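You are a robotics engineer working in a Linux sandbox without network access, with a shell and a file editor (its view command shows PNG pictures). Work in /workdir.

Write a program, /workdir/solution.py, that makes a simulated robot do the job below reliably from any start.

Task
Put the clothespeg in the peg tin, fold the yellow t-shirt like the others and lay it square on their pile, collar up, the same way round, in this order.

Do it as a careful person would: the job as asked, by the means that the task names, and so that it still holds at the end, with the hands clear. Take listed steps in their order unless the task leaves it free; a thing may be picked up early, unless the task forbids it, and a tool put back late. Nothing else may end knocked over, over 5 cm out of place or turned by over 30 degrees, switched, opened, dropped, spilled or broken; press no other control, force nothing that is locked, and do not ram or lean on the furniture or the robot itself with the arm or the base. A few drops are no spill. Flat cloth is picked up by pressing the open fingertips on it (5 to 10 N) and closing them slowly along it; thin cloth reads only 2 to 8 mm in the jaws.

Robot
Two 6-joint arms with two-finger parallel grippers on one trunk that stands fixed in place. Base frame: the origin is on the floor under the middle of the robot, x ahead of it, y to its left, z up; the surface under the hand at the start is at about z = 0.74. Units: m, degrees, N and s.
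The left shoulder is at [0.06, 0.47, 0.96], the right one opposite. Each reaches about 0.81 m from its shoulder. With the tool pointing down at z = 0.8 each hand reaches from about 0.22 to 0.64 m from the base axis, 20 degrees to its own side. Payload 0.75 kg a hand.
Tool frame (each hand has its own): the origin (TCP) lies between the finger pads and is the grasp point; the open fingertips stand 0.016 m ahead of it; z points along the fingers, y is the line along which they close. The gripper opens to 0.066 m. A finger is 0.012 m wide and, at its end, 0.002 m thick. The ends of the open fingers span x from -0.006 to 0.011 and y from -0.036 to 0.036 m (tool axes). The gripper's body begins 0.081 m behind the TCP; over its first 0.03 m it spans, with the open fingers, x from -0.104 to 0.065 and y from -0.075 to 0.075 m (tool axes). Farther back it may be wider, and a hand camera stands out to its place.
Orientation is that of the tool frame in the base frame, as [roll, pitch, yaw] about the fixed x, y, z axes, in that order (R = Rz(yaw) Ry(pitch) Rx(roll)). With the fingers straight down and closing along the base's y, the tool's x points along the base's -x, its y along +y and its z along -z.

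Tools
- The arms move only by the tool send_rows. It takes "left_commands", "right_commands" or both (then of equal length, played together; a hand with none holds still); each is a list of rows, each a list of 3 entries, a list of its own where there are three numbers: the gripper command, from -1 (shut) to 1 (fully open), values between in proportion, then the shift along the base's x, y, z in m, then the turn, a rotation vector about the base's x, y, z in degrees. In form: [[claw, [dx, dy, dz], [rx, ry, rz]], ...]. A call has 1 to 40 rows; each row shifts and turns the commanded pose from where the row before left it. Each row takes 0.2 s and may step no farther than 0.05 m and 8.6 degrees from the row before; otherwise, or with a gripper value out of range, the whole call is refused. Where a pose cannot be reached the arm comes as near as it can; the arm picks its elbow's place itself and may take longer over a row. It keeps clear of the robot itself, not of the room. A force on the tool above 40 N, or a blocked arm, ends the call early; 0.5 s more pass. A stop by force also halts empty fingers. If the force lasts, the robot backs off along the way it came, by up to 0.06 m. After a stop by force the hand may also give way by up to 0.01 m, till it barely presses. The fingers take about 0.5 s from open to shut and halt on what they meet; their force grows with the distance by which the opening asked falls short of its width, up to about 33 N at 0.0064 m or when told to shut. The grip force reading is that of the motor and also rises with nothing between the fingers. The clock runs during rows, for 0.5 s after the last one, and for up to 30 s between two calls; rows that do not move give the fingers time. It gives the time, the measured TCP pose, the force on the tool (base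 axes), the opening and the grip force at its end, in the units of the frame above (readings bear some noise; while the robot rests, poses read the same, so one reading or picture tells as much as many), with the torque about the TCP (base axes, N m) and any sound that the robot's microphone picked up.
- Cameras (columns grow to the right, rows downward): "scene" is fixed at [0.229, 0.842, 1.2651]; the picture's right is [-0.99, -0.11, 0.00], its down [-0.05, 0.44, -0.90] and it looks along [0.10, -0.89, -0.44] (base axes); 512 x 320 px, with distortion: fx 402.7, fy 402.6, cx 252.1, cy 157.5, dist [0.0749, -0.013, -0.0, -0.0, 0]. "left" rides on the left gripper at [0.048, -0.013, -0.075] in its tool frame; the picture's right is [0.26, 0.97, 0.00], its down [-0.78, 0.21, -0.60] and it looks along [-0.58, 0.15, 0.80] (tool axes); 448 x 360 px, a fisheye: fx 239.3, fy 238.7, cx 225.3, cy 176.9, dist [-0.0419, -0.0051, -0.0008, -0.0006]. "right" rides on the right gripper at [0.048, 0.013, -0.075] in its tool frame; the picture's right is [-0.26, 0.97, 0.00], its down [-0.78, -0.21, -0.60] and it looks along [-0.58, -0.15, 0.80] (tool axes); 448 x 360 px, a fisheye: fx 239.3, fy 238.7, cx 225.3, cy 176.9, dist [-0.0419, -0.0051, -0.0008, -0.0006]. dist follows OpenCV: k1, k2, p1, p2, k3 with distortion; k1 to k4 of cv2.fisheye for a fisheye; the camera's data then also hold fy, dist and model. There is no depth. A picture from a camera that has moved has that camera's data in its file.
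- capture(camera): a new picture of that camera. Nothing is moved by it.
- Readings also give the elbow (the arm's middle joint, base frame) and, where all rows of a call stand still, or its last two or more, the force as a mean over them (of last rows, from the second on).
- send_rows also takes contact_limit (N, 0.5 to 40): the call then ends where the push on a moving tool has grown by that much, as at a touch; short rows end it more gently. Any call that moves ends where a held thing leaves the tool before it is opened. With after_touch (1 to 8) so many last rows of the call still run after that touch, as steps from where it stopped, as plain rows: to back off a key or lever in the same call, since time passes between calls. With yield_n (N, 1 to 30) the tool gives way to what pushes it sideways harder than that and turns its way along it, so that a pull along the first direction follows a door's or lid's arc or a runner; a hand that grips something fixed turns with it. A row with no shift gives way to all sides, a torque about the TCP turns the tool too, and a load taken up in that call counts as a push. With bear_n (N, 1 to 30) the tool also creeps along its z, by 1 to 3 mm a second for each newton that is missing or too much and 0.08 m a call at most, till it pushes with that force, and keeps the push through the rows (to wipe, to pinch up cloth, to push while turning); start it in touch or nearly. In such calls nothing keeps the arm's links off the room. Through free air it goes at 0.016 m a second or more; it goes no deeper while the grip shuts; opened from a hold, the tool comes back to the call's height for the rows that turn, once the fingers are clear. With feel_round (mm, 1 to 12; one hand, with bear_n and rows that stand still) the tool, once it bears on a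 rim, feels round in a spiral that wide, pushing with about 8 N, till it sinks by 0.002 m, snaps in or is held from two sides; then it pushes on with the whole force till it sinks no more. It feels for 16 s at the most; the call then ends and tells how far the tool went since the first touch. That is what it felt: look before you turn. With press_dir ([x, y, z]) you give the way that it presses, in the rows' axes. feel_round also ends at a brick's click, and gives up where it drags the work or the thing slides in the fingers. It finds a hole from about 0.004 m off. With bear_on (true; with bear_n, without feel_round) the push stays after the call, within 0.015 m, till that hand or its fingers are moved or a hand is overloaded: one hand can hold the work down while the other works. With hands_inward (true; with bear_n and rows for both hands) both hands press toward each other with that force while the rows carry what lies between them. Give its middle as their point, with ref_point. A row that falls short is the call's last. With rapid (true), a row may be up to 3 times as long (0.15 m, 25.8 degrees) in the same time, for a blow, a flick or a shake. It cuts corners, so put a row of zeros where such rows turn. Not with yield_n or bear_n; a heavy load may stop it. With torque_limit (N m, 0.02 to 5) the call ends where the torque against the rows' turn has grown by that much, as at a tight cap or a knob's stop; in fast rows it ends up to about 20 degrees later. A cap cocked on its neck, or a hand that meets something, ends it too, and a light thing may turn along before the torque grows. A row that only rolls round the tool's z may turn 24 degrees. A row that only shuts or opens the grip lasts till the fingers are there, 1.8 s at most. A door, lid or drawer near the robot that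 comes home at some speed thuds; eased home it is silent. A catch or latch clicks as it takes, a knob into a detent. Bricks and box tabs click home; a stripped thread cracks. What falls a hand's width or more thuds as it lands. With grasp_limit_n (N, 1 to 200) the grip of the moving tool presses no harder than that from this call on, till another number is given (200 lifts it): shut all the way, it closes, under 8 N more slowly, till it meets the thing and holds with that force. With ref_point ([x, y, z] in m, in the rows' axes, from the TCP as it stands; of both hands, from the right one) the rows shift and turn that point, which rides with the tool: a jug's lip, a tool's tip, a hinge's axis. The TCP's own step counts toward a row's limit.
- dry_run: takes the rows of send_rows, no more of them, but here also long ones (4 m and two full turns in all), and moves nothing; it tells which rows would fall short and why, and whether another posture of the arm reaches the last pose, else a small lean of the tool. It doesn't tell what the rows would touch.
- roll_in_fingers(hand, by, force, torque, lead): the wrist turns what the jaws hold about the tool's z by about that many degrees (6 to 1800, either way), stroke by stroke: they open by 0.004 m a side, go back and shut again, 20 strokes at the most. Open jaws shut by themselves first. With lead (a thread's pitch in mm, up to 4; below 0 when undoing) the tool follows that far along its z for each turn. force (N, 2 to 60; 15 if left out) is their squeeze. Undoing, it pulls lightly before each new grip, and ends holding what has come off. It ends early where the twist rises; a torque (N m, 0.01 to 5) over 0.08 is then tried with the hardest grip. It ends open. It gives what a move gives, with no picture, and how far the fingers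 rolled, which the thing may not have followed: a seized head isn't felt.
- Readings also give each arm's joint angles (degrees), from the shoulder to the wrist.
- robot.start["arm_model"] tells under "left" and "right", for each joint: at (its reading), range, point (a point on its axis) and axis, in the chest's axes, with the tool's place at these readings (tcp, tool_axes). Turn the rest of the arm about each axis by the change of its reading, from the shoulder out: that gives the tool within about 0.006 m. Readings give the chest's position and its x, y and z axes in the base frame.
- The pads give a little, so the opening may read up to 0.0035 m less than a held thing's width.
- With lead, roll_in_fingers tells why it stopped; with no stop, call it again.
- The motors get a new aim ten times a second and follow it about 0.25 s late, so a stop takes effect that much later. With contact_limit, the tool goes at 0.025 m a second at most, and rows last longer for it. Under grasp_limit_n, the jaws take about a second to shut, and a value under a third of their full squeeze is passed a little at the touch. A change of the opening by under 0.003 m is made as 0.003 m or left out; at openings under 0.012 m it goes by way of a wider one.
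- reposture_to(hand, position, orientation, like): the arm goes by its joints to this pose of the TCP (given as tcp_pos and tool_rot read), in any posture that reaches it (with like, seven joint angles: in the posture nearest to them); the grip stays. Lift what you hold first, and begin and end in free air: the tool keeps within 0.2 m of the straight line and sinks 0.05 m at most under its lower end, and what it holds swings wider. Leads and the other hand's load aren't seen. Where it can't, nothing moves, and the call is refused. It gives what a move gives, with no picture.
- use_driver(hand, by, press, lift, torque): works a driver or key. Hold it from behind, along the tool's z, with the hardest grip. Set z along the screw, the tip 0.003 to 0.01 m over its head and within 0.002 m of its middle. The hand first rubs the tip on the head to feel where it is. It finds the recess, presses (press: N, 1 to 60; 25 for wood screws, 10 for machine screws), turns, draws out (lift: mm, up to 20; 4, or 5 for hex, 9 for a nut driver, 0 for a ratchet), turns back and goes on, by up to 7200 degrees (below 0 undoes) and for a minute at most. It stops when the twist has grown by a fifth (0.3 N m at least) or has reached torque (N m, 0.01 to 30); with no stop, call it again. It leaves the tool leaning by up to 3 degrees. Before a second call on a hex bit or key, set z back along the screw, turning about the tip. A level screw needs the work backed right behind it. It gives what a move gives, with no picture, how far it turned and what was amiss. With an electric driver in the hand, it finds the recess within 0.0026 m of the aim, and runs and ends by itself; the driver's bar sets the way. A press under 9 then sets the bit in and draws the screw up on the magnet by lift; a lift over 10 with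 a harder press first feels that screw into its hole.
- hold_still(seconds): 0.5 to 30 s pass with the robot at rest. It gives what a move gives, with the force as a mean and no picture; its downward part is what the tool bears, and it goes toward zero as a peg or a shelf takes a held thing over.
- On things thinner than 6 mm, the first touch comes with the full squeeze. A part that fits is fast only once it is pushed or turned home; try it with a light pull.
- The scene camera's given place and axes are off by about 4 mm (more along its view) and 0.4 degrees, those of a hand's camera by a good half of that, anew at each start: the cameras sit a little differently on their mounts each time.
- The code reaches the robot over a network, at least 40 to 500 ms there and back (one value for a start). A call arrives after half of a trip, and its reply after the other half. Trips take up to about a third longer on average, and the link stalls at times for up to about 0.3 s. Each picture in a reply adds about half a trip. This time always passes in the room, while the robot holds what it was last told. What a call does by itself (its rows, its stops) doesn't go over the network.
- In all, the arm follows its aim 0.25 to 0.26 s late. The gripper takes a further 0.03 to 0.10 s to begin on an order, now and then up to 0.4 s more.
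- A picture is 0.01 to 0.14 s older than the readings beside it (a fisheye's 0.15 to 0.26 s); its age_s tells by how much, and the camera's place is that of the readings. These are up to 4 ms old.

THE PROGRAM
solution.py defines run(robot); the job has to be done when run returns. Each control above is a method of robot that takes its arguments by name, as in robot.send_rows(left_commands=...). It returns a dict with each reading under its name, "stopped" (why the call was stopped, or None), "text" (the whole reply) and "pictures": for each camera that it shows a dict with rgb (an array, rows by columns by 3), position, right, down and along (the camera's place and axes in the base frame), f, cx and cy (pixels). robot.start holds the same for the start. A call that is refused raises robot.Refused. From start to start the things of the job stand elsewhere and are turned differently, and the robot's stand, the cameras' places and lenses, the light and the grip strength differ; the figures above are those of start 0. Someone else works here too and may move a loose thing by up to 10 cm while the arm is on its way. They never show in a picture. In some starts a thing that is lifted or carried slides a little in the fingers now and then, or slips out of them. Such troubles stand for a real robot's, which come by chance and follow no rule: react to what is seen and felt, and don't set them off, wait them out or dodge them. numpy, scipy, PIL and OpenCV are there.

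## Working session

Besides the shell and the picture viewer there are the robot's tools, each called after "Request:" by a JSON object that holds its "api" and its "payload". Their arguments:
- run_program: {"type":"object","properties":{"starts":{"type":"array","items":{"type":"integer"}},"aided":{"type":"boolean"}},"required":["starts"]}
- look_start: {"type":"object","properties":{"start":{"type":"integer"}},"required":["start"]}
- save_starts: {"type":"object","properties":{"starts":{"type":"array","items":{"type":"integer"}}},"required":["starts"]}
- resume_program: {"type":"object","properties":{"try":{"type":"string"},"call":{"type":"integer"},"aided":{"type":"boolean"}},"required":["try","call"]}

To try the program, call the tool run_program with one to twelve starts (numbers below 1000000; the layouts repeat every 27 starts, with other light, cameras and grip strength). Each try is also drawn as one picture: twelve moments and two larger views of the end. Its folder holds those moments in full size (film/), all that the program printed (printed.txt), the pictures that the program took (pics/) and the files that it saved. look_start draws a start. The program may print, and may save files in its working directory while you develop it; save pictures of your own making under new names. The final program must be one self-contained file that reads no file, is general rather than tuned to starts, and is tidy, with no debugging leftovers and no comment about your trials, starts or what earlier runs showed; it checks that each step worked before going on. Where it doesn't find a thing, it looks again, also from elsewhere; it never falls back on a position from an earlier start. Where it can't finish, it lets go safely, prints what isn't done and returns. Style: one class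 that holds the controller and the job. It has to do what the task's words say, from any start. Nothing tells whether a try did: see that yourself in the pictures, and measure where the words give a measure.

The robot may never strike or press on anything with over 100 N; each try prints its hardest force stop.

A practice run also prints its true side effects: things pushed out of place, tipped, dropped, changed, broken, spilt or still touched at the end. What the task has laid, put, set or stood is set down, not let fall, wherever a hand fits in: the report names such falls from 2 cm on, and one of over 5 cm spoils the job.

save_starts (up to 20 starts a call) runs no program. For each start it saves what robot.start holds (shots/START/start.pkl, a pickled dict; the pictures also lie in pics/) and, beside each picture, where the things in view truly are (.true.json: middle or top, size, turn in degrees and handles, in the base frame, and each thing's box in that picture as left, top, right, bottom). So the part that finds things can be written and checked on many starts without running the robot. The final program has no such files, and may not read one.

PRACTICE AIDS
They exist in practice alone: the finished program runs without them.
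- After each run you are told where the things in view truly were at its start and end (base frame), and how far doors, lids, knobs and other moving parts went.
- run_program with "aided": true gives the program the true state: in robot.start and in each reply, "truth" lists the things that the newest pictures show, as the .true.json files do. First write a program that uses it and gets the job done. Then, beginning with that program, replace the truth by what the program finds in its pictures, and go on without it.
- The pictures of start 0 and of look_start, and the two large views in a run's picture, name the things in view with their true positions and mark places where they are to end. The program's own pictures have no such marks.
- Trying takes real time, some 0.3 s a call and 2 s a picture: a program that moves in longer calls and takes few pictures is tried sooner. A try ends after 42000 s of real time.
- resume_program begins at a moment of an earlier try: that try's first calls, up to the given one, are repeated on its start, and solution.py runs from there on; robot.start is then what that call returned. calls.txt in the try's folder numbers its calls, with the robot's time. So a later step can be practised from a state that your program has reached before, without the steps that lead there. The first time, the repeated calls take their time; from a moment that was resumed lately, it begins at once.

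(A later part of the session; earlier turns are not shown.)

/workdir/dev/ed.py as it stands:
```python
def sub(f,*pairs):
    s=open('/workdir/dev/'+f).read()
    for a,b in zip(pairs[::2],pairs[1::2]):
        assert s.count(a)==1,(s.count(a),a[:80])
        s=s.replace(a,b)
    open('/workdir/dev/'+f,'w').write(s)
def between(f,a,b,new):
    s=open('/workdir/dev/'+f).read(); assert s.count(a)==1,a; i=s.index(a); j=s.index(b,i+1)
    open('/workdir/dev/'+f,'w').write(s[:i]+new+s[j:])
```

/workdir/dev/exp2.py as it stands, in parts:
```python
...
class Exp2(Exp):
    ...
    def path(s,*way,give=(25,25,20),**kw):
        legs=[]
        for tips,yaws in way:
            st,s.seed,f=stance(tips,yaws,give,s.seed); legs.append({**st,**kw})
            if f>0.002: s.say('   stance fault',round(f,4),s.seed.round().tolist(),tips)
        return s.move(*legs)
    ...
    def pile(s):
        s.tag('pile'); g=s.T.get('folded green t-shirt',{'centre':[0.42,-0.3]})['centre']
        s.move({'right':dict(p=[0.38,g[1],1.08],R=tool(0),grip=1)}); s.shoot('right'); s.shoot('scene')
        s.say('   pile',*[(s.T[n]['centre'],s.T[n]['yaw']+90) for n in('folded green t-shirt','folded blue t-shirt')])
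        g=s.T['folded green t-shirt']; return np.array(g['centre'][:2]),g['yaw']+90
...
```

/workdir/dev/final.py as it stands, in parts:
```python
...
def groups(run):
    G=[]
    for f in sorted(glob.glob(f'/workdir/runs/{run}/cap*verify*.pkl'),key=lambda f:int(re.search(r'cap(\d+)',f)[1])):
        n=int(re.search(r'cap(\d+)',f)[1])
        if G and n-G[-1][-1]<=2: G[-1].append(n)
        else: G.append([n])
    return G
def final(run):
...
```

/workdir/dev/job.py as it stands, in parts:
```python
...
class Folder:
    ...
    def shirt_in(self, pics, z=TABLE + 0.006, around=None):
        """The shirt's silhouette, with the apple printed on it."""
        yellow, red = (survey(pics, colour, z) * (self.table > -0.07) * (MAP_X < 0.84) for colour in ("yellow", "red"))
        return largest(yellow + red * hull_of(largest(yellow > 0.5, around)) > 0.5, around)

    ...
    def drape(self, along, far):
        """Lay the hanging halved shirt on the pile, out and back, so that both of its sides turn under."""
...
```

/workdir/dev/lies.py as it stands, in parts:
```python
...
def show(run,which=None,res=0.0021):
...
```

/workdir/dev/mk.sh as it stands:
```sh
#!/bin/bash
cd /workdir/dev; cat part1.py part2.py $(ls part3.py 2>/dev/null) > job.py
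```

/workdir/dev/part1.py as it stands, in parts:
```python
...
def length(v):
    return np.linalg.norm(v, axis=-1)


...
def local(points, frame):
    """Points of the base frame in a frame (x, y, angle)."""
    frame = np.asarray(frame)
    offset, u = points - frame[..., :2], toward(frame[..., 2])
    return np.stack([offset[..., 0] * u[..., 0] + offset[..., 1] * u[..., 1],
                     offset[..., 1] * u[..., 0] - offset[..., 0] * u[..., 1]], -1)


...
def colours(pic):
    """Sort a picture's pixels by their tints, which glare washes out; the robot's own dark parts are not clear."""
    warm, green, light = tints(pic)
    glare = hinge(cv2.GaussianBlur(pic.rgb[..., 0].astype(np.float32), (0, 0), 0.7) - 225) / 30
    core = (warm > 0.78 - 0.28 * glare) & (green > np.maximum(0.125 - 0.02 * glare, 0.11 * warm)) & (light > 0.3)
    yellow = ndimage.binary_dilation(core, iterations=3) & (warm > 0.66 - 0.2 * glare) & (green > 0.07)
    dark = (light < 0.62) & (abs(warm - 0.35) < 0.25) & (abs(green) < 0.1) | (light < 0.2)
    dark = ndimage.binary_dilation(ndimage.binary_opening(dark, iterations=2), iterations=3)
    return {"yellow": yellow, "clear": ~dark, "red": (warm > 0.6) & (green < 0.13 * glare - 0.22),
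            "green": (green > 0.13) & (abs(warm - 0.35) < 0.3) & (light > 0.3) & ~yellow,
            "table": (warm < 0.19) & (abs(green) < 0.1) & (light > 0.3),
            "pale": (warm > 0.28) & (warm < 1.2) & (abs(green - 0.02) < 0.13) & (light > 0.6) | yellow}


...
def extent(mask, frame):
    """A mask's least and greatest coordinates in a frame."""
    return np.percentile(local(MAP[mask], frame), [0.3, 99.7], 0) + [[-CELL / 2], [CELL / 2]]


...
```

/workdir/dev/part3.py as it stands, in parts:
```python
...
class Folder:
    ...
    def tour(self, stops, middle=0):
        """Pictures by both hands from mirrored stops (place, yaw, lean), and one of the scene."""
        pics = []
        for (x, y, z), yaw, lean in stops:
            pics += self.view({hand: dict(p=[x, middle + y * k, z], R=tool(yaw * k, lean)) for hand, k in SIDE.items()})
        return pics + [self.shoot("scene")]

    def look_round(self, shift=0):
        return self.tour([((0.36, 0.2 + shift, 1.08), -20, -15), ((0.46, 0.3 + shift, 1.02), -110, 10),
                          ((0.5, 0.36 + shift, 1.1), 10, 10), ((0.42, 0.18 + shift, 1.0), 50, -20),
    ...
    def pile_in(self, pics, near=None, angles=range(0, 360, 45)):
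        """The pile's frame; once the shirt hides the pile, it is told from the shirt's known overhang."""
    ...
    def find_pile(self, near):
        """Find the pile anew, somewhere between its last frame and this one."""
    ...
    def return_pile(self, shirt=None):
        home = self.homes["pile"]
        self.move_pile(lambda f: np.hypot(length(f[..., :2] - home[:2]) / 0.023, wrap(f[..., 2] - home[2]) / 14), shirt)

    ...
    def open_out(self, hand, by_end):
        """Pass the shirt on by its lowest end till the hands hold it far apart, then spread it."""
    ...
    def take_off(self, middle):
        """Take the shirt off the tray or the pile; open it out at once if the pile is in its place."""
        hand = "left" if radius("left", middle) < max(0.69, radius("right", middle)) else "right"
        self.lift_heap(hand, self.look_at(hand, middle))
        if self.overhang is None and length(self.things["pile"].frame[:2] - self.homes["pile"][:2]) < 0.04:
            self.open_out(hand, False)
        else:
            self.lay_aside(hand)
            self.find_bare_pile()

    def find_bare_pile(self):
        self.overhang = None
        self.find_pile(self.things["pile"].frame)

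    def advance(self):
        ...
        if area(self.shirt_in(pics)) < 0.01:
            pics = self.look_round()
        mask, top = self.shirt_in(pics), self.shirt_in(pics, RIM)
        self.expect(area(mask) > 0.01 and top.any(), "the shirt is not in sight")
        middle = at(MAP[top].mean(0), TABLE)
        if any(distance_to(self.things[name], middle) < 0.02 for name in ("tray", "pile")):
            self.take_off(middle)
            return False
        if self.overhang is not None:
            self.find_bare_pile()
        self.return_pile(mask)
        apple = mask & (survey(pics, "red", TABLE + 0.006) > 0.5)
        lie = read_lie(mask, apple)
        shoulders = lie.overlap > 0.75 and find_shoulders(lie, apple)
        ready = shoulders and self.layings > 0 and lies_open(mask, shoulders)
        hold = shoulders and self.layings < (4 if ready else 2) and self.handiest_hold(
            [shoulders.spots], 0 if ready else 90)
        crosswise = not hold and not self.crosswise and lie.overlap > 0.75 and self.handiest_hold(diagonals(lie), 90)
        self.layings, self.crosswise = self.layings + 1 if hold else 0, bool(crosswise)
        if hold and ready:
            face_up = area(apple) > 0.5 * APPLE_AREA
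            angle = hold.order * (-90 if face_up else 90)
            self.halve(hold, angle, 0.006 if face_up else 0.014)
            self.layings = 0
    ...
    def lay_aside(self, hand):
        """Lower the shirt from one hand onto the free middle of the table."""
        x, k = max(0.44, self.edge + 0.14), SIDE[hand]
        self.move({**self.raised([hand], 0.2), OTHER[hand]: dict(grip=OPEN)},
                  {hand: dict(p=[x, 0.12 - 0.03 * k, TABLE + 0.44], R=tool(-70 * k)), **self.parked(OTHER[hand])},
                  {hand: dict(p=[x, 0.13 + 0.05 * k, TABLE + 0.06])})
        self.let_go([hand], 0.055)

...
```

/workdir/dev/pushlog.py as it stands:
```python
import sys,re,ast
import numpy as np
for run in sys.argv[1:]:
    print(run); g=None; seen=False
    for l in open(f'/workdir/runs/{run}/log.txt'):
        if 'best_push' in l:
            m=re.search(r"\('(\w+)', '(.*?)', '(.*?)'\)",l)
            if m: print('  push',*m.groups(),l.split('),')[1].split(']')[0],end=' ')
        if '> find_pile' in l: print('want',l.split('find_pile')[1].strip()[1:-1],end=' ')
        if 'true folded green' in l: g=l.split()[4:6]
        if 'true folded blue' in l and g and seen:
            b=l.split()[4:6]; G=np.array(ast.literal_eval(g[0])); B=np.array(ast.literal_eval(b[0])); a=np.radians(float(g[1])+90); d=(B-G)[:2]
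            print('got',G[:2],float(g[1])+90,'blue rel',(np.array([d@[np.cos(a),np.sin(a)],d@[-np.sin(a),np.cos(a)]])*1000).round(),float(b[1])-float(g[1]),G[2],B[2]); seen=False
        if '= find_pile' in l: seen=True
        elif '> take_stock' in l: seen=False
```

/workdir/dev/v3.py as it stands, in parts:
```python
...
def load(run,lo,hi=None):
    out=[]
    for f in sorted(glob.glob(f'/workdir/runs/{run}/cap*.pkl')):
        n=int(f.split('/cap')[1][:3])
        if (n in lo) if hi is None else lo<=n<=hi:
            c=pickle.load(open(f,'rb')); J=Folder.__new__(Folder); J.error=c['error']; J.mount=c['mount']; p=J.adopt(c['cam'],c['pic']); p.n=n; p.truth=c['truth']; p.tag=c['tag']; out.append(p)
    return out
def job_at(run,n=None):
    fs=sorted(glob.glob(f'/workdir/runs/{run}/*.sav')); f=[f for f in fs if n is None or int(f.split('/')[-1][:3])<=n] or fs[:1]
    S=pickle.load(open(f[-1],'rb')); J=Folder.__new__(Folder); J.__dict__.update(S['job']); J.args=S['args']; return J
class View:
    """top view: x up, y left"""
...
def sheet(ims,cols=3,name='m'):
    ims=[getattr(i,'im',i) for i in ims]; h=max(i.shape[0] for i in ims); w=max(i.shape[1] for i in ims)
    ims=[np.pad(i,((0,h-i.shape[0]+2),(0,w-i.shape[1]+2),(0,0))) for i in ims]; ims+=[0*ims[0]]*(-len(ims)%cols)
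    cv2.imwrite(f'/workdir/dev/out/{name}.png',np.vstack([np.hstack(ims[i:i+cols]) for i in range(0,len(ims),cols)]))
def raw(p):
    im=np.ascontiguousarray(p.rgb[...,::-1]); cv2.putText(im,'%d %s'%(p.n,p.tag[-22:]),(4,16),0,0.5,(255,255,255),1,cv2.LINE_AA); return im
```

View /workdir/dev/out/m.png

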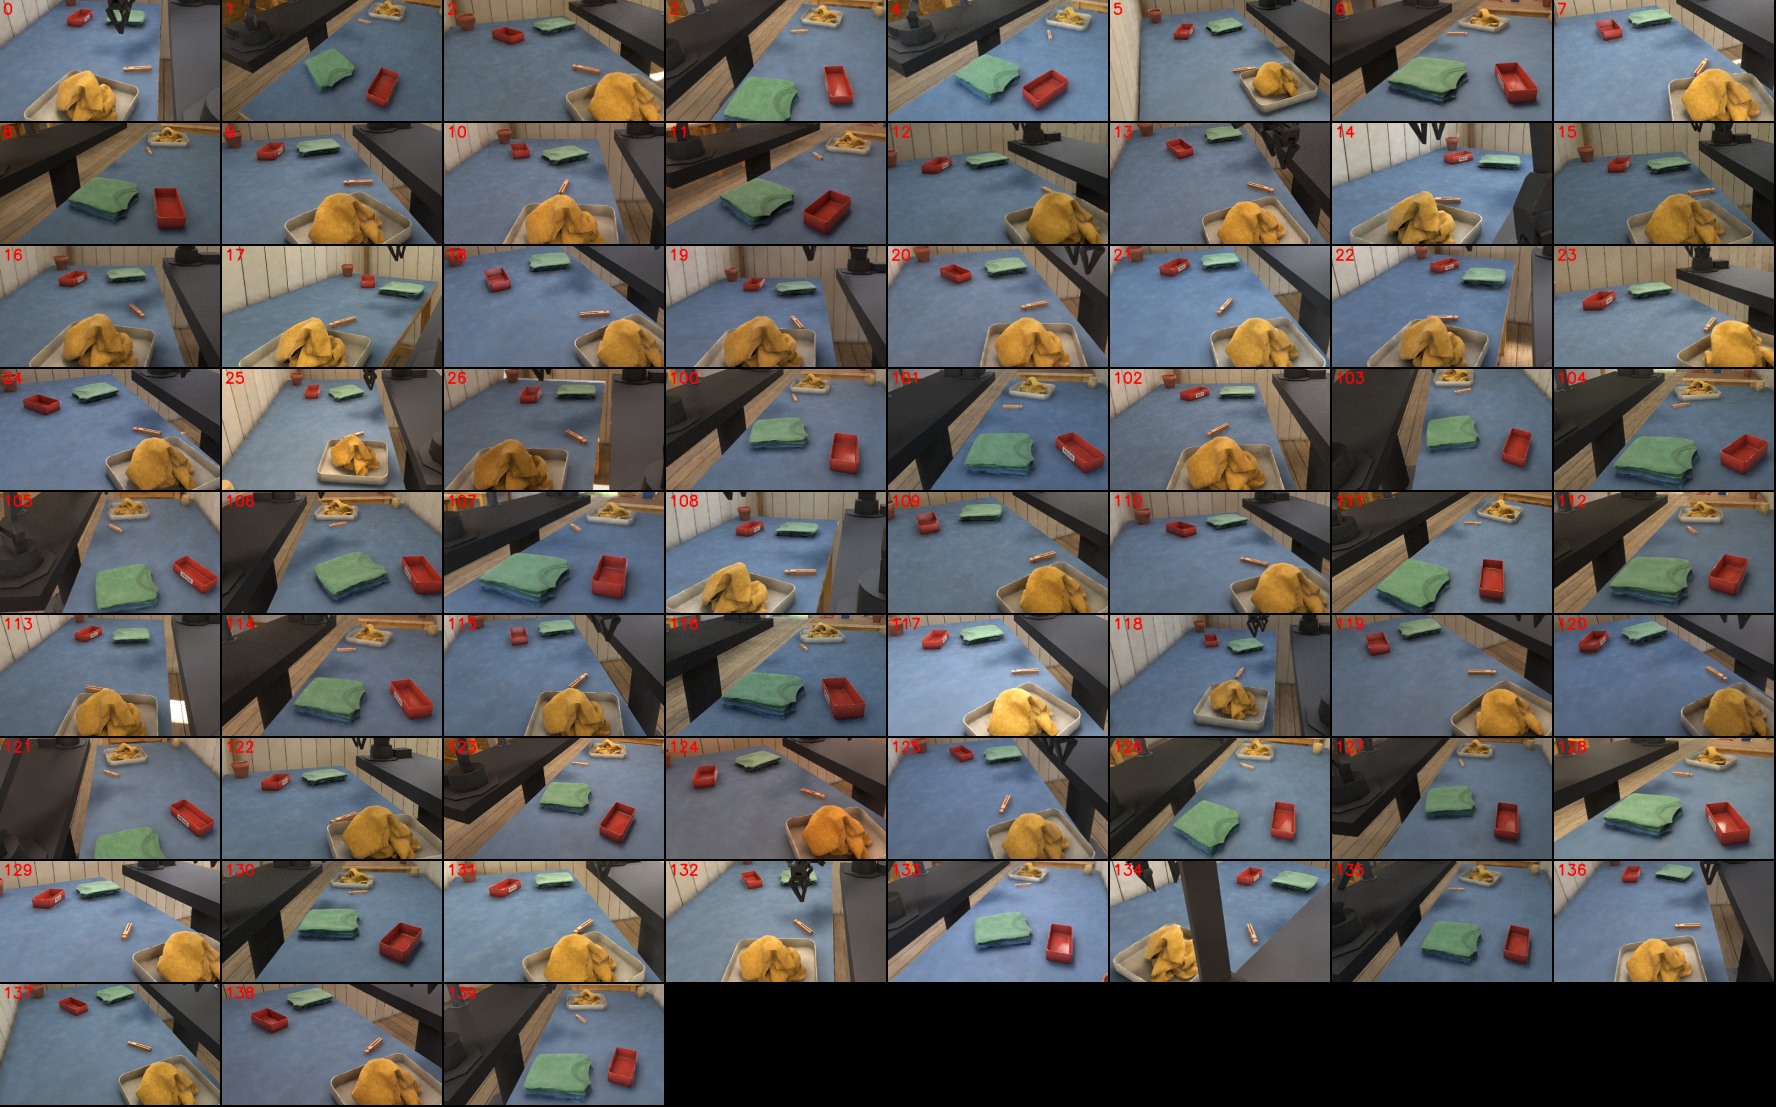

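```bash
cd /workdir/dev; python3 - <<'EOF'
from ed import *
sub('part1.py','''    return {"yellow": yellow, "clear": ~dark, "red": (warm > 0.6) & (green < 0.13 * glare - 0.22),
            "green": (green > 0.13) & (abs(warm - 0.35) < 0.3) & (light > 0.3) & ~yellow,
''','''    sunlit = (light > 1.25) & (abs(warm - 0.33) < 0.12)
    return {"yellow": yellow, "clear": ~dark, "red": (warm > 0.6) & (green < 0.13 * glare - 0.22),
            "green": (green > 0.13 - 0.095 * sunlit) & (abs(warm - 0.35) < 0.3) & (light > 0.3) & ~yellow,
''')
sub('part3.py','''                return pics
        raise RuntimeError("the pile is not in sight")
''','''                return pics
        pile.frame = near
        raise RuntimeError("the pile is not in sight")
''','''        if self.overhang is None and length(self.things["pile"].frame[:2] - self.homes["pile"][:2]) < 0.04:
            self.open_out(hand, False)
        else:
            self.lay_aside(hand)
            self.find_bare_pile()
''','''        if self.pile_at_rest():
            self.open_out(hand, False)
        else:
            self.lay_aside(hand)

    def pile_at_rest(self):
        return self.overhang is None and length(self.things["pile"].frame[:2] - self.homes["pile"][:2]) < 0.04
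''','''        if self.overhang is not None:
            self.find_bare_pile()
        self.return_pile(mask)
''','''        if not self.pile_at_rest():
            self.find_bare_pile()
            self.return_pile(mask)
''')
EOF
./mk.sh; python3 - <<'EOF'
from v3 import *
J=job_at('028_start28',200)
for ns in ([201,203],[205,207],[209,211]):
    P=load('028_start28',ns); print(J.pile_in(P,np.array([0.45,-0.58]),np.linspace(-40,40,5)),[P[-1].truth['folded green t-shirt'][k] for k in ('centre','yaw')] if 'folded green t-shirt' in P[-1].truth else '')
print(J.edge, job_at('028_start31').edge)
EOF
cat lies.py; python3 lies.py 028_start28
```

```text
[ 0.44885109 -0.58920292 24.10780992] [[0.449, -0.593, 0.771], -67.0]
[ 0.44945276 -0.58941079 24.19801471] [[0.449, -0.593, 0.771], -67.0]
[ 0.44859408 -0.58626606 24.09097297] [[0.449, -0.593, 0.771], -67.0]
0.2680000000000001 0.27200000000000013
"""top views of every look_down with the reading"""
from v3 import *
import re
def groups(run):
    G=[]
    for f in sorted(glob.glob(f'/workdir/runs/{run}/cap*.pkl')):
        m=re.match(r'cap(\d+)_([a-z]+)_(.*)\.pkl',f.split('/')[-1]); n,tag=int(m[1]),m[3]
        if tag=='advance':
            if G and n-G[-1][-1]<=2: G[-1].append(n)
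            else: G.append([n])
    return G
def show(run,which=None,res=0.0021):
    out=[]; G=groups(run); J=job_at(run,G[0][0])
    for ns in (G[1:] if which is None else [g for g in G if any(abs(g[0]-w)<=3 for w in which)]):
        P=load(run,ns); t=P[-1].truth.get('yellow t-shirt',{}); m=J.shirt_in(P); ap=m&(survey(P,'red',TABLE+0.006)>0.5); lie=read_lie(m,ap); sh=find_shoulders(lie,ap)
        V=View(P,z=TABLE+0.006,xr=(0.22,0.82),yr=(-0.28,0.42),res=res).text('%s %d %.2f ov%.2f'%(run[4:],ns[0],t.get('lies_open',0),lie.overlap))
        V.poly(lying_at(dense(SHIRT,0.02),lie.frame,lie.crease),(0,0,255))
        for i,c in enumerate(t.get('own_corners',[])): V.dot(c,(255,0,0) if i<2 else (0,0,255),2)
        if 'neck' in t: V.dot(t['neck'],(0,0,0),2)
        if sh:
            for s in sh.spots: V.dot(s,(0,160,0),3)
        out.append(V)
    return out
if __name__=='__main__':
    ims=[]
    for a in sys.argv[1:]:
        run,_,w=a.partition(':'); ims+=show(run,[int(x) for x in w.split(',')] if w else None)
    sheet(ims,4)
```

View /workdir/dev/out/m.png

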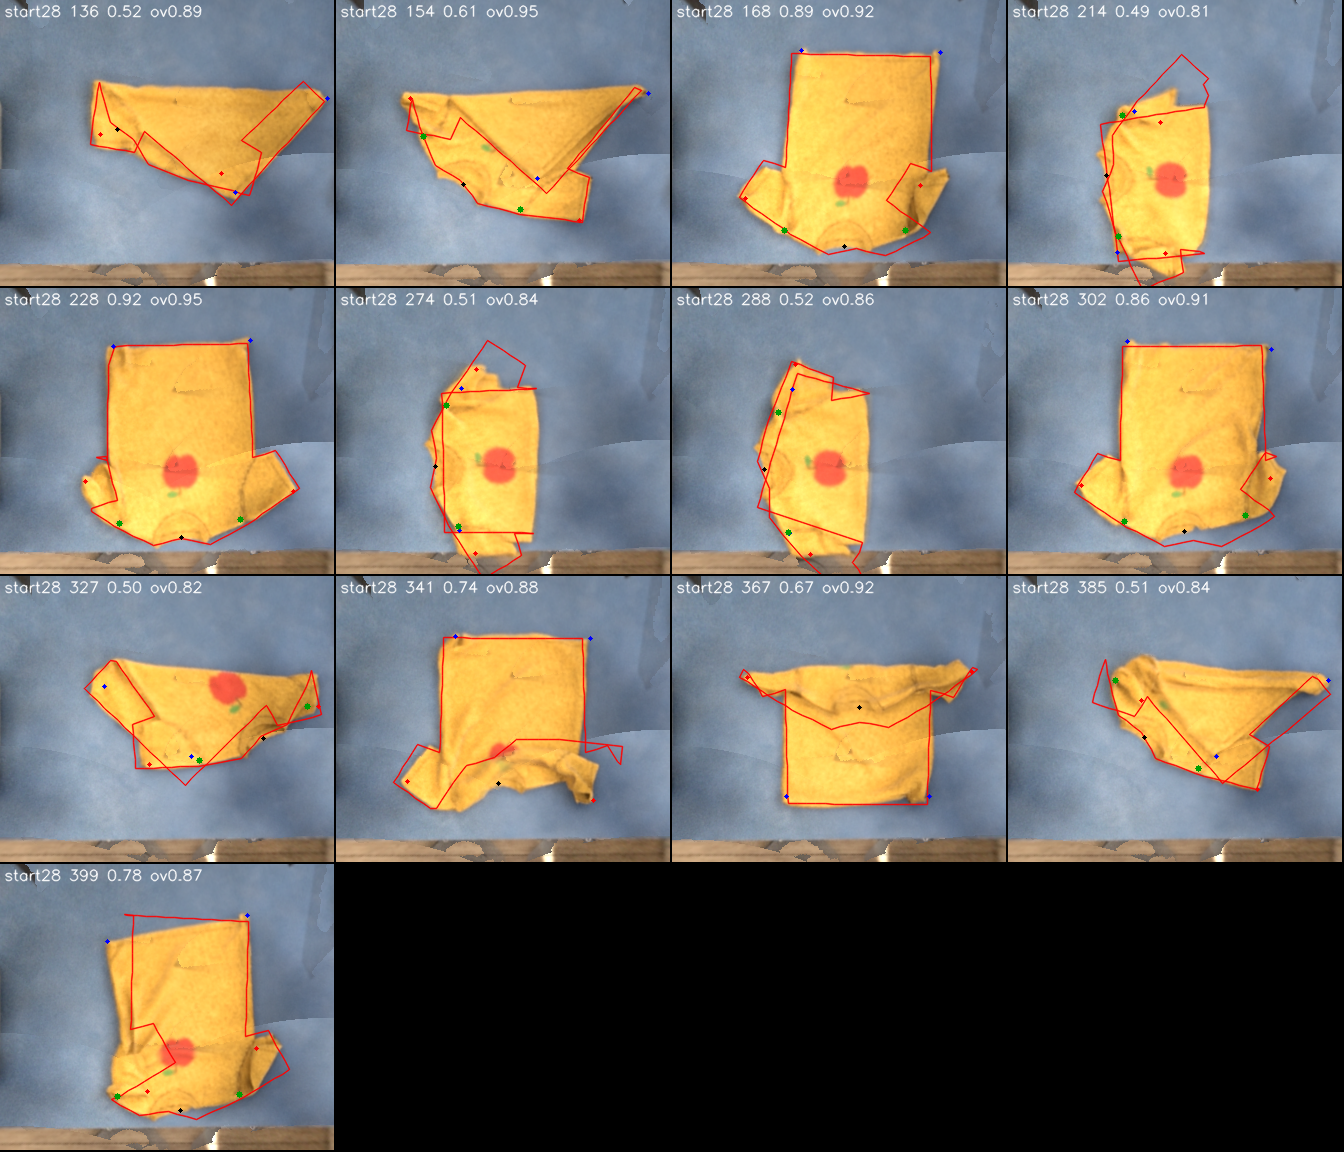

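```bash
cd /workdir/dev; python3 - <<'EOF'
import lies, final
from v3 import *
sheet(lies.show('028_start31')+final.final('028_start31'),4)
EOF
python3 tiplog.py 028_start31 | cut -c1-200; python3 pushlog.py 028_start31 | cut -c1-200
```

```text
028_start31

  - r 0.39 -0.33 271: 20/24(3,1) 0/3(5,4) 4/3(9,1) 4/3(5,1) 4/3(3,-1) 5/3(4,0) 5/3(4,-1) 5/2(4,-2) 6/3(6,-4) | rel [10, -5] -2
  - r 0.54 -0.65 116: 20/16(4,1) 9/7(4,1) 12/-1(9,-1) 14/1(9,-3) 15/1(9,-3) 16/4(8,-3) 15/4(9,-2) | rel [7, 3] -2
  - r 0.34 -0.61  61: 20/26(4,2) -2/2(5,4) 2/2(9,2) 2/2(6,1) 3/4(5,1) 3/4(6,2) 3/4(8,1) 3/2(7,2) 4/3(7,1) | rel [5, -4] 0
  - r 0.47 -0.46  85: 20/23(3,1) 1/2(4,1) 5/0(10,1) 6/5(8,2) 5/2(8,1) 6/3(8,2) 6/3(8,1) 6/3(7,1) | rel [6, -1] 0
  L r 0.39 -0.06 293: 20/19(4,1) 5/0(7,0) 10/3(8,1) 11/4(7,0) 11/3(6,-1) 11/0(14,0) 13/1(9,-1) 14/2(10,0) | rel [7, -6] 0
  L r 0.38 -0.47  79: 20/22(3,1) 2/3(7,11) 6/4(4,0) 6/4(3,1) 6/4(5,0) 6/4(5,1) 6/5(8,2) 6/5(7,2) | rel [3, 5] 0
  L r 0.51 -0.32 151: 20/19(4,1) 5/1(4,0) 9/1(9,-1) 10/1(7,0) 11/1(8,-2) 12/3(7,-3) 13/3(7,-3) | rel [4, -1] 0
  L r 0.34 -0.06 301: 20/16(6,1) 8/2(7,1) 12/1(12,0) 13/2(11,-1) 14/2(9,-2) 15/1(9,-3) 16/3(9,-3) 16/3(8,-3) 16/5(8,-2) 15/4(9,-3) 15/4(10,-3) | rel [8, -5] -1
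028_start31
want [0.415, -0.414, 0.853] got [ 0.42  -0.416] 0.0 blue rel [10. -9.] -3.0 0.771 0.75
  push right [0.387, -0.325, 270.794] [0.393, -0.519, 296.577]  np.float64(6.8) want [0.456, -0.588, 26.577] got [ 0.456 -0.593] 25.0 blue rel [10. -5.] -2.0 0.771 0.75
  push right [0.536, -0.652, 116.01] [0.482, -0.519, 147.522]  np.float64(5.9) want [0.379, -0.512, 57.522] got [ 0.381 -0.498] 60.0 blue rel [7. 3.] -2.0 0.771 0.75
  push right [0.338, -0.609, 60.804] [0.436, -0.453, 85.155]  np.float64(3.4) want [0.436, -0.338, 80.285] got [ 0.444 -0.341] 84.0 blue rel [ 5. -4.] 0.0 0.771 0.75
  push right [0.47, -0.46, 84.964] [0.497, -0.255, 130.8]  np.float64(1.6) want [0.403, -0.178, 121.633] got [ 0.404 -0.18 ] 112.0 blue rel [ 6. -1.] 0.0 0.771 0.75
  push right [0.392, -0.06, 293.384] [0.482, -0.246, 247.547]  np.float64(7.8) want [0.417, -0.348, 76.714] got [ 0.424 -0.359] 81.0 blue rel [ 7. -6.] 0.0 0.771 0.75
  push right [0.38, -0.466, 79.299] [0.391, -0.326, 60.678]  np.float64(6.6) want [0.459, -0.232, 64.402] got [ 0.46  -0.235] 63.0 blue rel [3. 5.] 0.0 0.771 0.75
  push right [0.51, -0.321, 150.906] [0.379, -0.26, 119.394]  np.float64(5.0) want [0.378, -0.157, 29.394] got [ 0.37  -0.154] 31.0 blue rel [ 4. -1.] 0.0 0.771 0.75
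  push right [0.341, -0.061, 300.866] [0.455, -0.325, 262.191]  np.float64(2.6) want [0.418, -0.411, -7.809] got [ 0.429 -0.423] -10.0 blue rel [ 8. -5.] -1.0 0.771 0.75
want [0.428, -0.421, -9.205] got [ 0.429 -0.423] -10.0 blue rel [ 8. -5.] -1.0 0.771 0.75
```

View /workdir/dev/out/m.png

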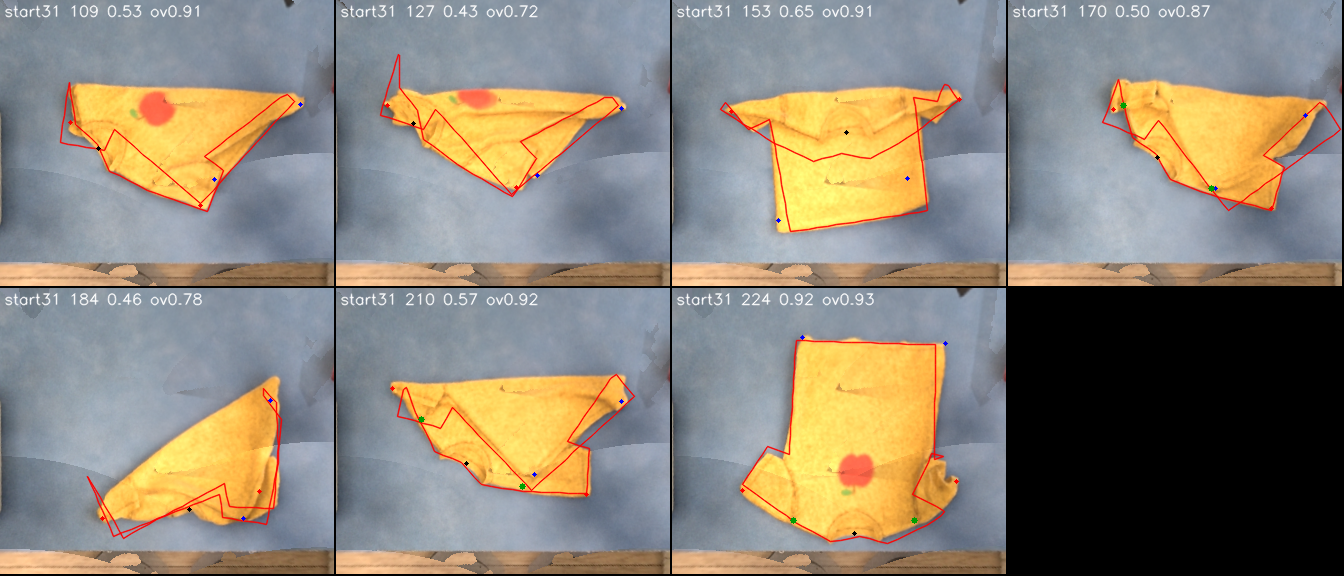

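```bash
cd /workdir/dev; python3 - <<'EOF'
from ed import *
sub('final.py',"glob.glob(f'/workdir/runs/{run}/cap*verify*.pkl')","[f for t in ('verify*','_finish.','finish.find_pile.') for f in glob.glob(f'/workdir/runs/{run}/cap*{t}pkl')]")
sub('part3.py','self.layings < (4 if ready else 2)','self.layings < (5 if ready else 3)')
EOF
./mk.sh; python3 final.py 028_start31; ls ../runs/028_start31/film
```

```text
028_start31 376 corners [[-104, 93, 804], [-112, -52, 826], [100, -77, 792], [84, 89, 805]] neck [97.  1.] centre [-11.   8.]
00_0s.png
01_41s.png
02_75s.png
03_111s.png
04_151s.png
05_208s.png
06_285s.png
07_370s.png
08_464s.png
09_543s.png
10_628s.png
11_730s.png
```

View /workdir/runs/028_start31/film.png

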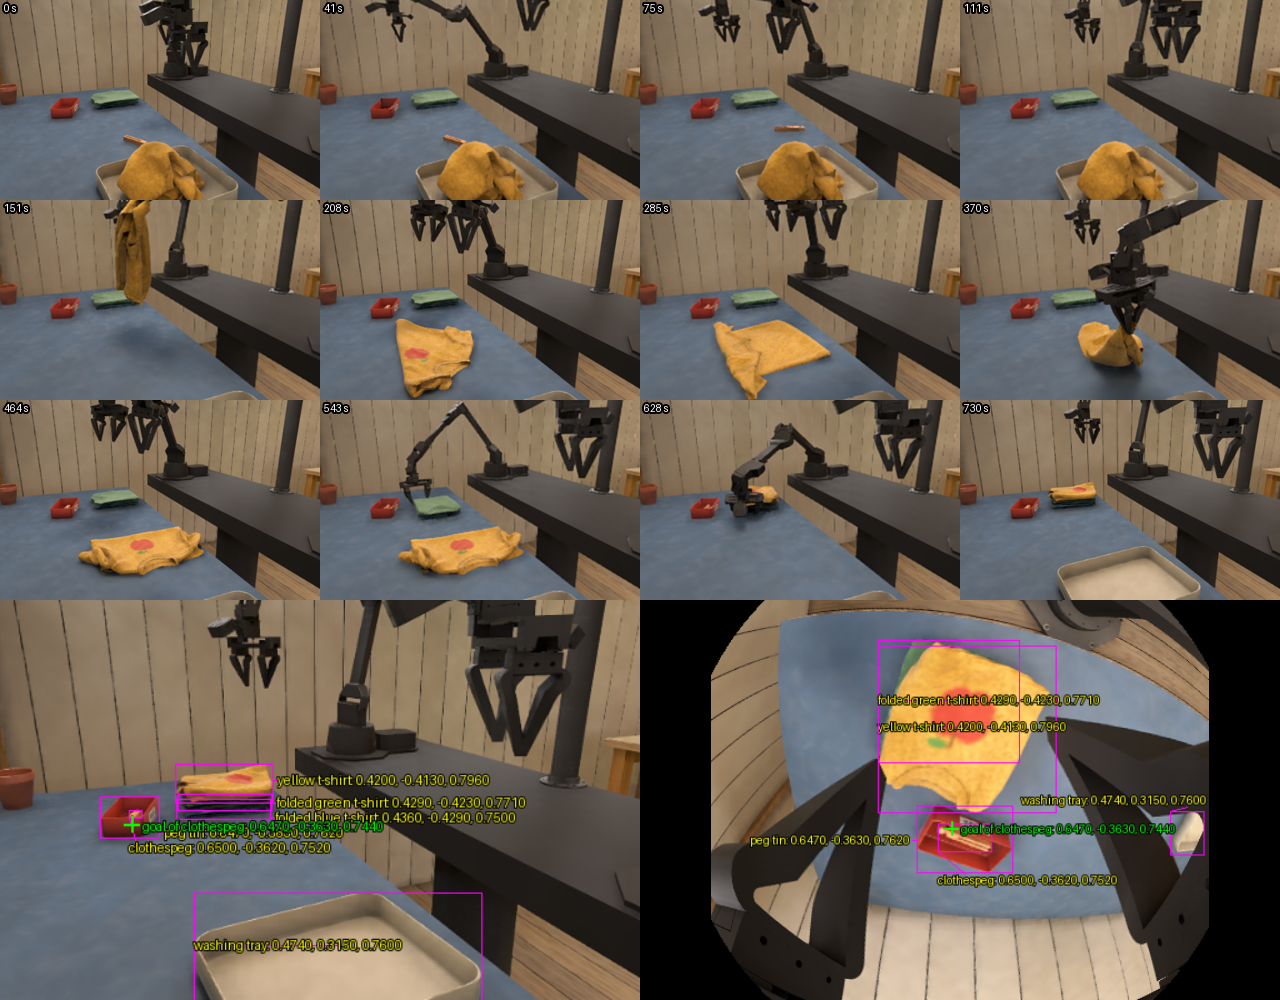

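```bash
cd /workdir/dev; ls ../runs/028_start31 | grep -E "cap(2[3-9]|3)" | tr '\n' ' '; python3 - <<'EOF'
from final import *
import final as F
run='028_start31'
ims=[]
for ns in ([313,315],):
    pass
fs=sorted(glob.glob(f'/workdir/runs/{run}/cap*finish*.pkl')); print([f.split('/')[-1] for f in fs])
EOF
grep -n -A14 "> take_halved" ../runs/028_start31/log.txt | cut -c1-260; grep -A26 "> drape" ../runs/028_start31/log.txt | cut -c1-260
```

```text
cap240_left_finish.read_halved.pkl cap241_right_finish.read_halved.pkl cap243_left_finish.read_halved.pkl cap244_right_finish.read_halved.pkl cap245_scene_finish.read_halved.pkl cap257_right_fetch_pile.find_pile.pkl cap259_right_fetch_pile.find_pile.pkl cap269_right_fetch_pile.find_pile.pkl cap271_right_fetch_pile.find_pile.pkl cap283_right_fetch_pile.find_pile.pkl cap285_right_fetch_pile.find_pile.pkl cap296_right_fetch_pile.find_pile.pkl cap298_right_fetch_pile.find_pile.pkl cap300_left_take_halved.read_halved.pkl cap301_right_take_halved.read_halved.pkl cap303_left_take_halved.read_halved.pkl cap304_right_take_halved.read_halved.pkl cap305_scene_take_halved.read_halved.pkl cap318_right_advance.finish.pkl cap320_right_advance.finish.pkl cap331_right_return_pile.find_pile.pkl cap333_right_return_pile.find_pile.pkl cap344_right_return_pile.find_pile.pkl cap346_right_return_pile.find_pile.pkl cap356_right_return_pile.find_pile.pkl cap358_right_return_pile.find_pile.pkl cap372_right_return_pile.find_pile.pkl cap374_right_return_pile.find_pile.pkl cap376_right_finish.find_pile.pkl cap378_right_finish.find_pile.pkl cap380_left_shift_tray.pkl cap382_left_shift_tray.pkl cap388_left_shift_tray.pkl cap390_left_shift_tray.pkl ['cap240_left_finish.read_halved.pkl', 'cap241_right_finish.read_halved.pkl', 'cap243_left_finish.read_halved.pkl',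 'cap244_right_finish.read_halved.pkl', 'cap245_scene_finish.read_halved.pkl', 'cap318_right_advance.finish.pkl', 'cap320_right_advance.finish.pkl', 'cap376_right_finish.find_pile.pkl', 'cap378_right_finish.find_pile.pkl']
378:   > take_halved [90]
379-    > read_halved [90]
380-#299 take_halved.read_halved [559.6 s,6 rows,real 7/6268]  | l [0.37,0.24,1.105] e[0,1,3] lean 1 F[-3,3,-3] w65.8 | r [0.37,-0.1,1.105] e[2,-4,-2] lean 2 F[-4,-5,-4] w65.6
381-#302 take_halved.read_halved [562.6 s,4 rows,real 4/6278]  | l [0.5,0.26,1.08] e[-3,2,3] lean 9 F[-5,3,-2] w65.8 | r [0.5,-0.12,1.08] e[0,-4,-5] lean 15 F[-4,-3,-3] w65.6
382-     = read_halved <frame=[0.447, -0.19, 89.76] fold=0.195 mask=arr(220, 400) top=left> (cpu 0.7)
383-      true folded green t-shirt [0.404,-0.18,0.771] 22.0
384-      true folded blue t-shirt [0.403,-0.174,0.75] 22.0
385-    > pinch [{left:[0.364, 0.173] right:[0.363, 0.031]} {left:-90.240 right:-90.240} 0.060 1]
386-#306 take_halved.pinch [569.4 s,17 rows,real 15/6301]  | l [0.364,0.176,0.801] e[0,1,7] lean 13 F[0,0,1] w59.8 | r [0.363,0.03,0.801] e[1,-4,-4] lean 3 F[1,1,1] w59.6
387-#307 take_halved.pinch [572.2 s,6 rows,real 51/6353]  | l [0.361,0.177,0.744] e[4,-4,17] lean 14 F[0,0,18] w5.8 | r [0.36,0.031,0.753] e[5,-1,6] lean 4 F[1,-1,9] w7.3
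388-#308 take_halved.pinch [573.5 s,1 rows,real 39/6392]  | l [0.361,0.177,0.789] e[-5,2,-3] lean 12 F[3,-2,-3] w5.8 | r [0.36,0.031,0.798] e[-4,-9,-21] lean 2 F[2,4,-2] w7.0
389-    > hoist [{left:[0.404, 0.176, 1.132] right:[0.403, 0.028, 1.132]}]
390-#309 take_halved.hoist [576.4 s,9 rows,real 64/6456]  | l [0.403,0.176,1.148] e[-1,-3,2] lean 1 F[-4,4,-5] w5.8 | r [0.4,0.019,1.145] e[-2,4,-17] lean 34 F[-3,-3,-3] w7.0
391-    = take_halved {left:0.054 right:-0.087} (cpu 1.0)
392-   > drape [{left:0.054 right:-0.087} -1]
   > drape [{left:0.054 right:-0.087} -1]
    > hoist [{left:[0.312, -0.154, 1.137] right:[0.373, -0.293, 1.137]}]
#310 drape.hoist [579.6 s,11 rows,real 78/6534]  | l [0.308,-0.142,1.147] e[2,-2,-8] lean 49 F[-3,6,-4] w5.8 | r [0.373,-0.293,1.153] e[2,5,-5] lean 1 F[4,3,3] w6.7
#311 finish.drape [582.4 s,8 rows,real 70/6604]  | l [0.436,-0.09,0.981] e[-2,1,-5] lean 33 F[-5,8,-2] w5.8 | r [0.501,-0.238,0.984] e[-6,1,-5] lean 2 F[-6,-2,-1] w6.7
#312 finish.drape [583.6 s,1 rows,real 32/6636]  | l [0.455,-0.083,0.964] e[-3,1,-6] lean 32 F[-5,5,-1] w5.8 | r [0.52,-0.23,0.967] e[-7,2,-5] lean 2 F[-6,-2,-2] w6.7
#313 finish.drape [586.3 s,7 rows,real 81/6716]  | l [0.316,-0.145,0.823] e[-2,3,-4] lean 21 F[-3,7,1] w5.8 | r [0.379,-0.29,0.824] e[-5,-2,-5] lean 2 F[3,3,-1] w6.7
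#314 finish.drape [588.1 s,3 rows,real 44/6760]  | l [0.316,-0.145,0.903] e[-2,4,-24] lean 22 F[0,1,-1] w29.8 | r [0.379,-0.29,0.904] e[-5,-3,-9] lean 2 F[0,0,-2] w29.8
   > pat 
#315 finish.pat [595.1 s,30 rows,real 52/6812]  | l [0.34,0.42,1.04] e[-3,-3,0] lean 2 F[-1,0,-2] w65.8 | r [0.382,-0.276,0.9] e[-5,-5,-8] lean 2 F[0,0,-2] w34.7
#316 finish.pat [598.2 s,11 rows,real 50/6861]  | l [0.34,0.42,1.04] e[-2,-3,0] lean 2 F[1,0,-2] w65.8 | r [0.483,-0.232,0.9] e[-8,-2,-16] lean 3 F[1,1,-2] w34.7
#317 advance.finish [601.5 s,12 rows,real 12/6873]  | l [0.34,0.42,1.04] e[-2,-3,0] lean 2 F[0,0,-1] w65.8 | r [0.355,-0.202,1.06] e[0,-2,-12] lean 2 F[1,1,-2] w65.8
#319 advance.finish [604.1 s,5 rows,real 5/6881]  | l [0.34,0.42,1.04] e[-2,-3,1] lean 2 F[0,0,-2] w65.8 | r [0.338,-0.271,1.06] e[-2,2,-5] lean 2 F[4,2,1] w65.8
   > verify [pics2]
    = flaws [] (cpu 0.3)
      true yellow t-shirt [0.401,-0.193,0.796] [[0.35,-0.118,0.783],[0.385,-0.121,0.785],[0.379,-0.179,0.783],[0.421,-0.14,0.791]] [0.368,-0.09,0.784] 0.83 0.26
      true folded green t-shirt [0.404,-0.18,0.771] 22.0
      true folded blue t-shirt [0.403,-0.174,0.75] 22.0
   > return_pile 
      best_push [('right', '[0.392, -0.06, 293.384]', '[0.482, -0.246, 247.547]'), np.float64(7.8)] (cpu 0.0)
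    > push [right arr(17, 3) arr(220, 400)]
#321 return_pile.push [619.1 s,11 rows,real 33/6928]  | l [0.34,0.42,1.04] e[-2,-3,2] lean 2 F[1,0,0] w65.8 | r [0.375,-0.022,0.775] e[-1,-4,-1] lean 23 F[0,0,1] w65.8
#322 return_pile.push [620.2 s,1 rows,real 3/6931]  | r [0.377,-0.019,0.76] e[-6,-3,-5] lean 21 F[1,2,0] w65.8
#323 return_pile.push [621.7 s,2 rows,real 10/6941]  | r [0.39,-0.049,0.764] e[-8,0,-7] lean 28 F[2,4,1] w65.8
#324 return_pile.push [623.3 s,3 rows,real 26/6967]  | r [0.431,-0.09,0.765] e[-7,-2,-7] lean 28 F[-4,-5,0] w65.8
#325 return_pile.push [624.8 s,3 rows,real 24/6991]  | r [0.462,-0.134,0.765] e[-6,-1,-8] lean 28 F[3,4,-1] w65.8
#326 return_pile.push [626.3 s,3 rows,real 23/7014]  | r [0.482,-0.185,0.765] e[-13,5,-11] lean 29 F[5,7,0] w65.6
#327 return_pile.push [627.9 s,3 rows,real 38/7052]  | r [0.495,-0.241,0.767] e[-9,-2,-12] lean 30 F[7,5,-1] w65.8
```

```bash
cd /workdir/dev; sed -i "s/'_finish\.'/'advance.finish.'/" final.py; python3 - <<'EOF'
from final import *
run='028_start31'
ims=final(run)
P=load(run,300,305); ims.append(View(P,z=TABLE+0.008,xr=(0.22,0.72),yr=(-0.1,0.35),res=0.0015))
for p in load(run,[318,320,378]): ims.append(raw(p))
sheet(ims,3)
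EOF
```

```text
028_start31 318 corners [[99, -78, 792], [84, 87, 808], [-104, 93, 803], [-111, -50, 827]] neck [97. -0.] centre [-11.   8.]
028_start31 376 corners [[-104, 93, 804], [-112, -52, 826], [100, -77, 792], [84, 89, 805]] neck [97.  1.] centre [-11.   8.]
```

View /workdir/dev/out/m.png

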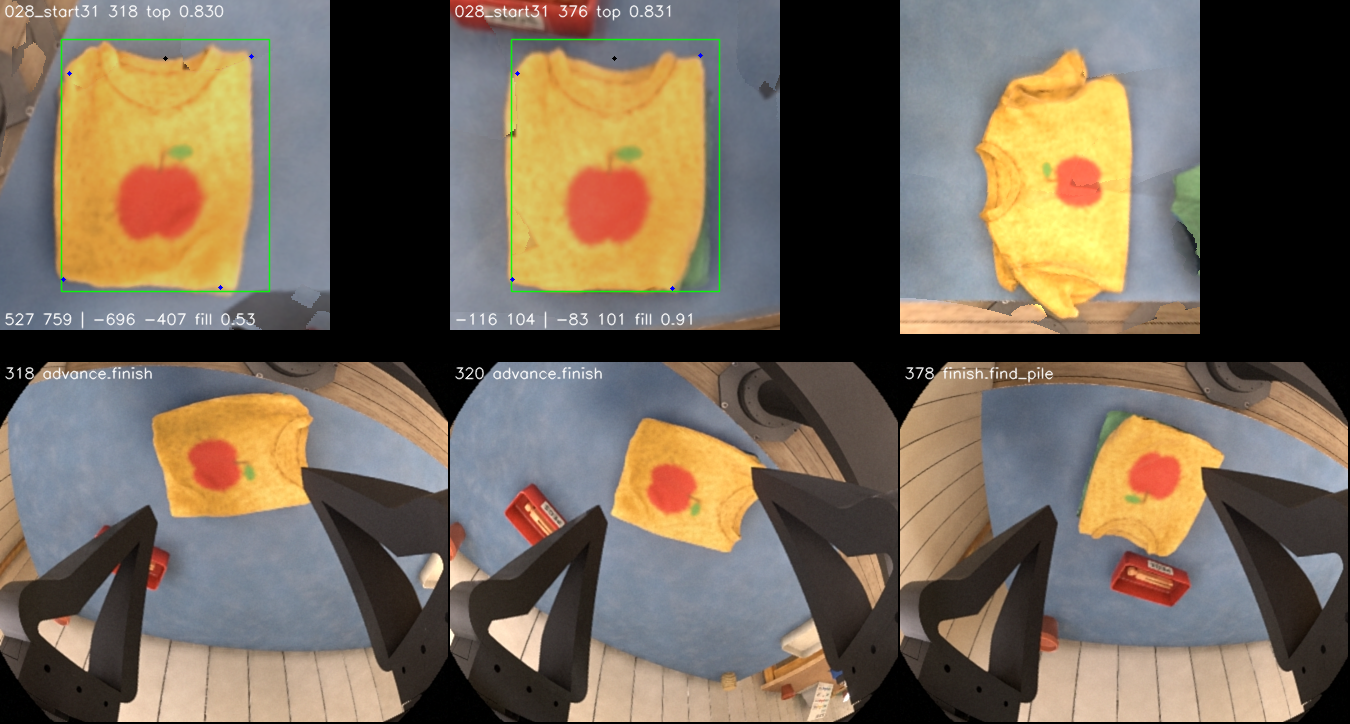

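```bash
cd /workdir/dev; cat > taper.py <<'EOF'
"""outline of the bundle at the first verify: near/far edges at the fold end, middle and collar end"""
from final import *
import os
for run in sys.argv[1:]:
    G=groups(run)
    for f in sorted(glob.glob(f'/workdir/runs/{run}/*drape.sav')):
        n0=int(os.path.basename(f)[:3]); ns=[g for g in G if n0<g[0]<n0+30]
        if not ns: continue
        P=load(run,ns[0]); J=job_at(run,n0); along,far=J.args; T=P[-1].truth; fr=J.things['pile'].frame
        tr=np.r_[T['folded green t-shirt']['centre'][:2],T['folded green t-shirt']['yaw']+90] if T else fr
        m=J.shirt_in(P,PILE_TOP+0.015,tr[:2]); Q=local(MAP[m],tr)*[1,far]; e=extent(m,tr); o=''
        for a in (-0.085,-0.04,0.02,0.065):
            q=Q[abs(Q[:,0]-e[:,0].mean()-a)<0.006,1]; o+=' [%4.0f %4.0f]'%(q.min()*1e3-2,q.max()*1e3+2) if len(q) else ' -'
        y=T.get('yellow t-shirt',{}); c=np.array(y.get('corners',np.zeros((4,3)))); C=np.c_[local(c[:,:2],tr)*[1,far],c[:,2]-PILE_TOP]*1000; C=C[np.lexsort((C[:,1]>0,C[:,0]>0))]
        print(run[:3],run[9:].rjust(3),'far%+d'%far,'ends %4.0f %4.0f'%tuple(e[:,0]*1e3),'near/far',o,'top %2.0f'%((y.get('top_z',0)-PILE_TOP)*1e3),C.round().astype(int).tolist())
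EOF
python3 taper.py $(cd ../runs; ls -d 026* 028*)
```

```text
026 123 far+1 ends -114  122 near/far  [ -84   91] [ -90  102] [ -89  105] [ -90  102] top 40 [[-110, -78, 20], [-101, 77, 13], [97, -88, 10], [104, 93, 8]]
026  33 far+1 ends -111  127 near/far  [-101   80] [-103   83] [-106   86] [-106   88] top 41 [[-103, -90, 20], [-102, 51, 35], [122, -96, 6], [98, 87, 12]]
026  38 far-1 ends -142  108 near/far  [ -95   94] [ -89   94] [ -83   92] [ -94   93] top 47 [[-102, -96, 20], [-152, 74, 4], [100, -57, 13], [101, 80, 12]]
026  47 far-1 ends -116  107 near/far  [ -89   84] [ -96   83] [ -97   83] [ -97   84] top 40 [[-106, -80, 27], [-117, 75, 28], [96, -75, 25], [88, 90, 14]]
026  57 far+1 ends -119  107 near/far  [-121   72] [-111   85] [-108   88] [-113   86] top 54 [[-108, -115, -13], [-110, 56, 11], [87, -102, 21], [84, 86, 18]]
026  62 far-1 ends -120  111 near/far  [ -75   83] [ -81   88] [ -85   85] [ -82   83] top 51 [[-108, -76, 15], [-107, 60, 30], [97, -87, 20], [113, 78, 8]]
026  67 far-1 ends -111  122 near/far  [ -94   96] [ -99   92] [-103   85] [-101   76] top 46 [[-108, -86, 29], [-112, 77, 17], [105, -86, 18], [106, 72, 2]]
026  68 far+1 ends -124  123 near/far  [ -98   88] [ -99   93] [ -93   99] [ -91  101] top 36 [[-105, -87, 18], [-112, 66, 18], [107, -77, 15], [108, 96, 4]]
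026  76 far-1 ends -124  111 near/far  [ -87   82] [ -87   83] [ -89   82] [ -91   76] top 53 [[-98, -86, 1], [-121, 67, 28], [99, -82, 35], [117, 66, 8]]
028  31 far-1 ends -114  107 near/far  [ -99   70] [-102   78] [-100   80] [ -97   79] top 48 [[-104, -93, 21], [-111, 50, 45], [84, -87, 26], [99, 78, 10]]
```

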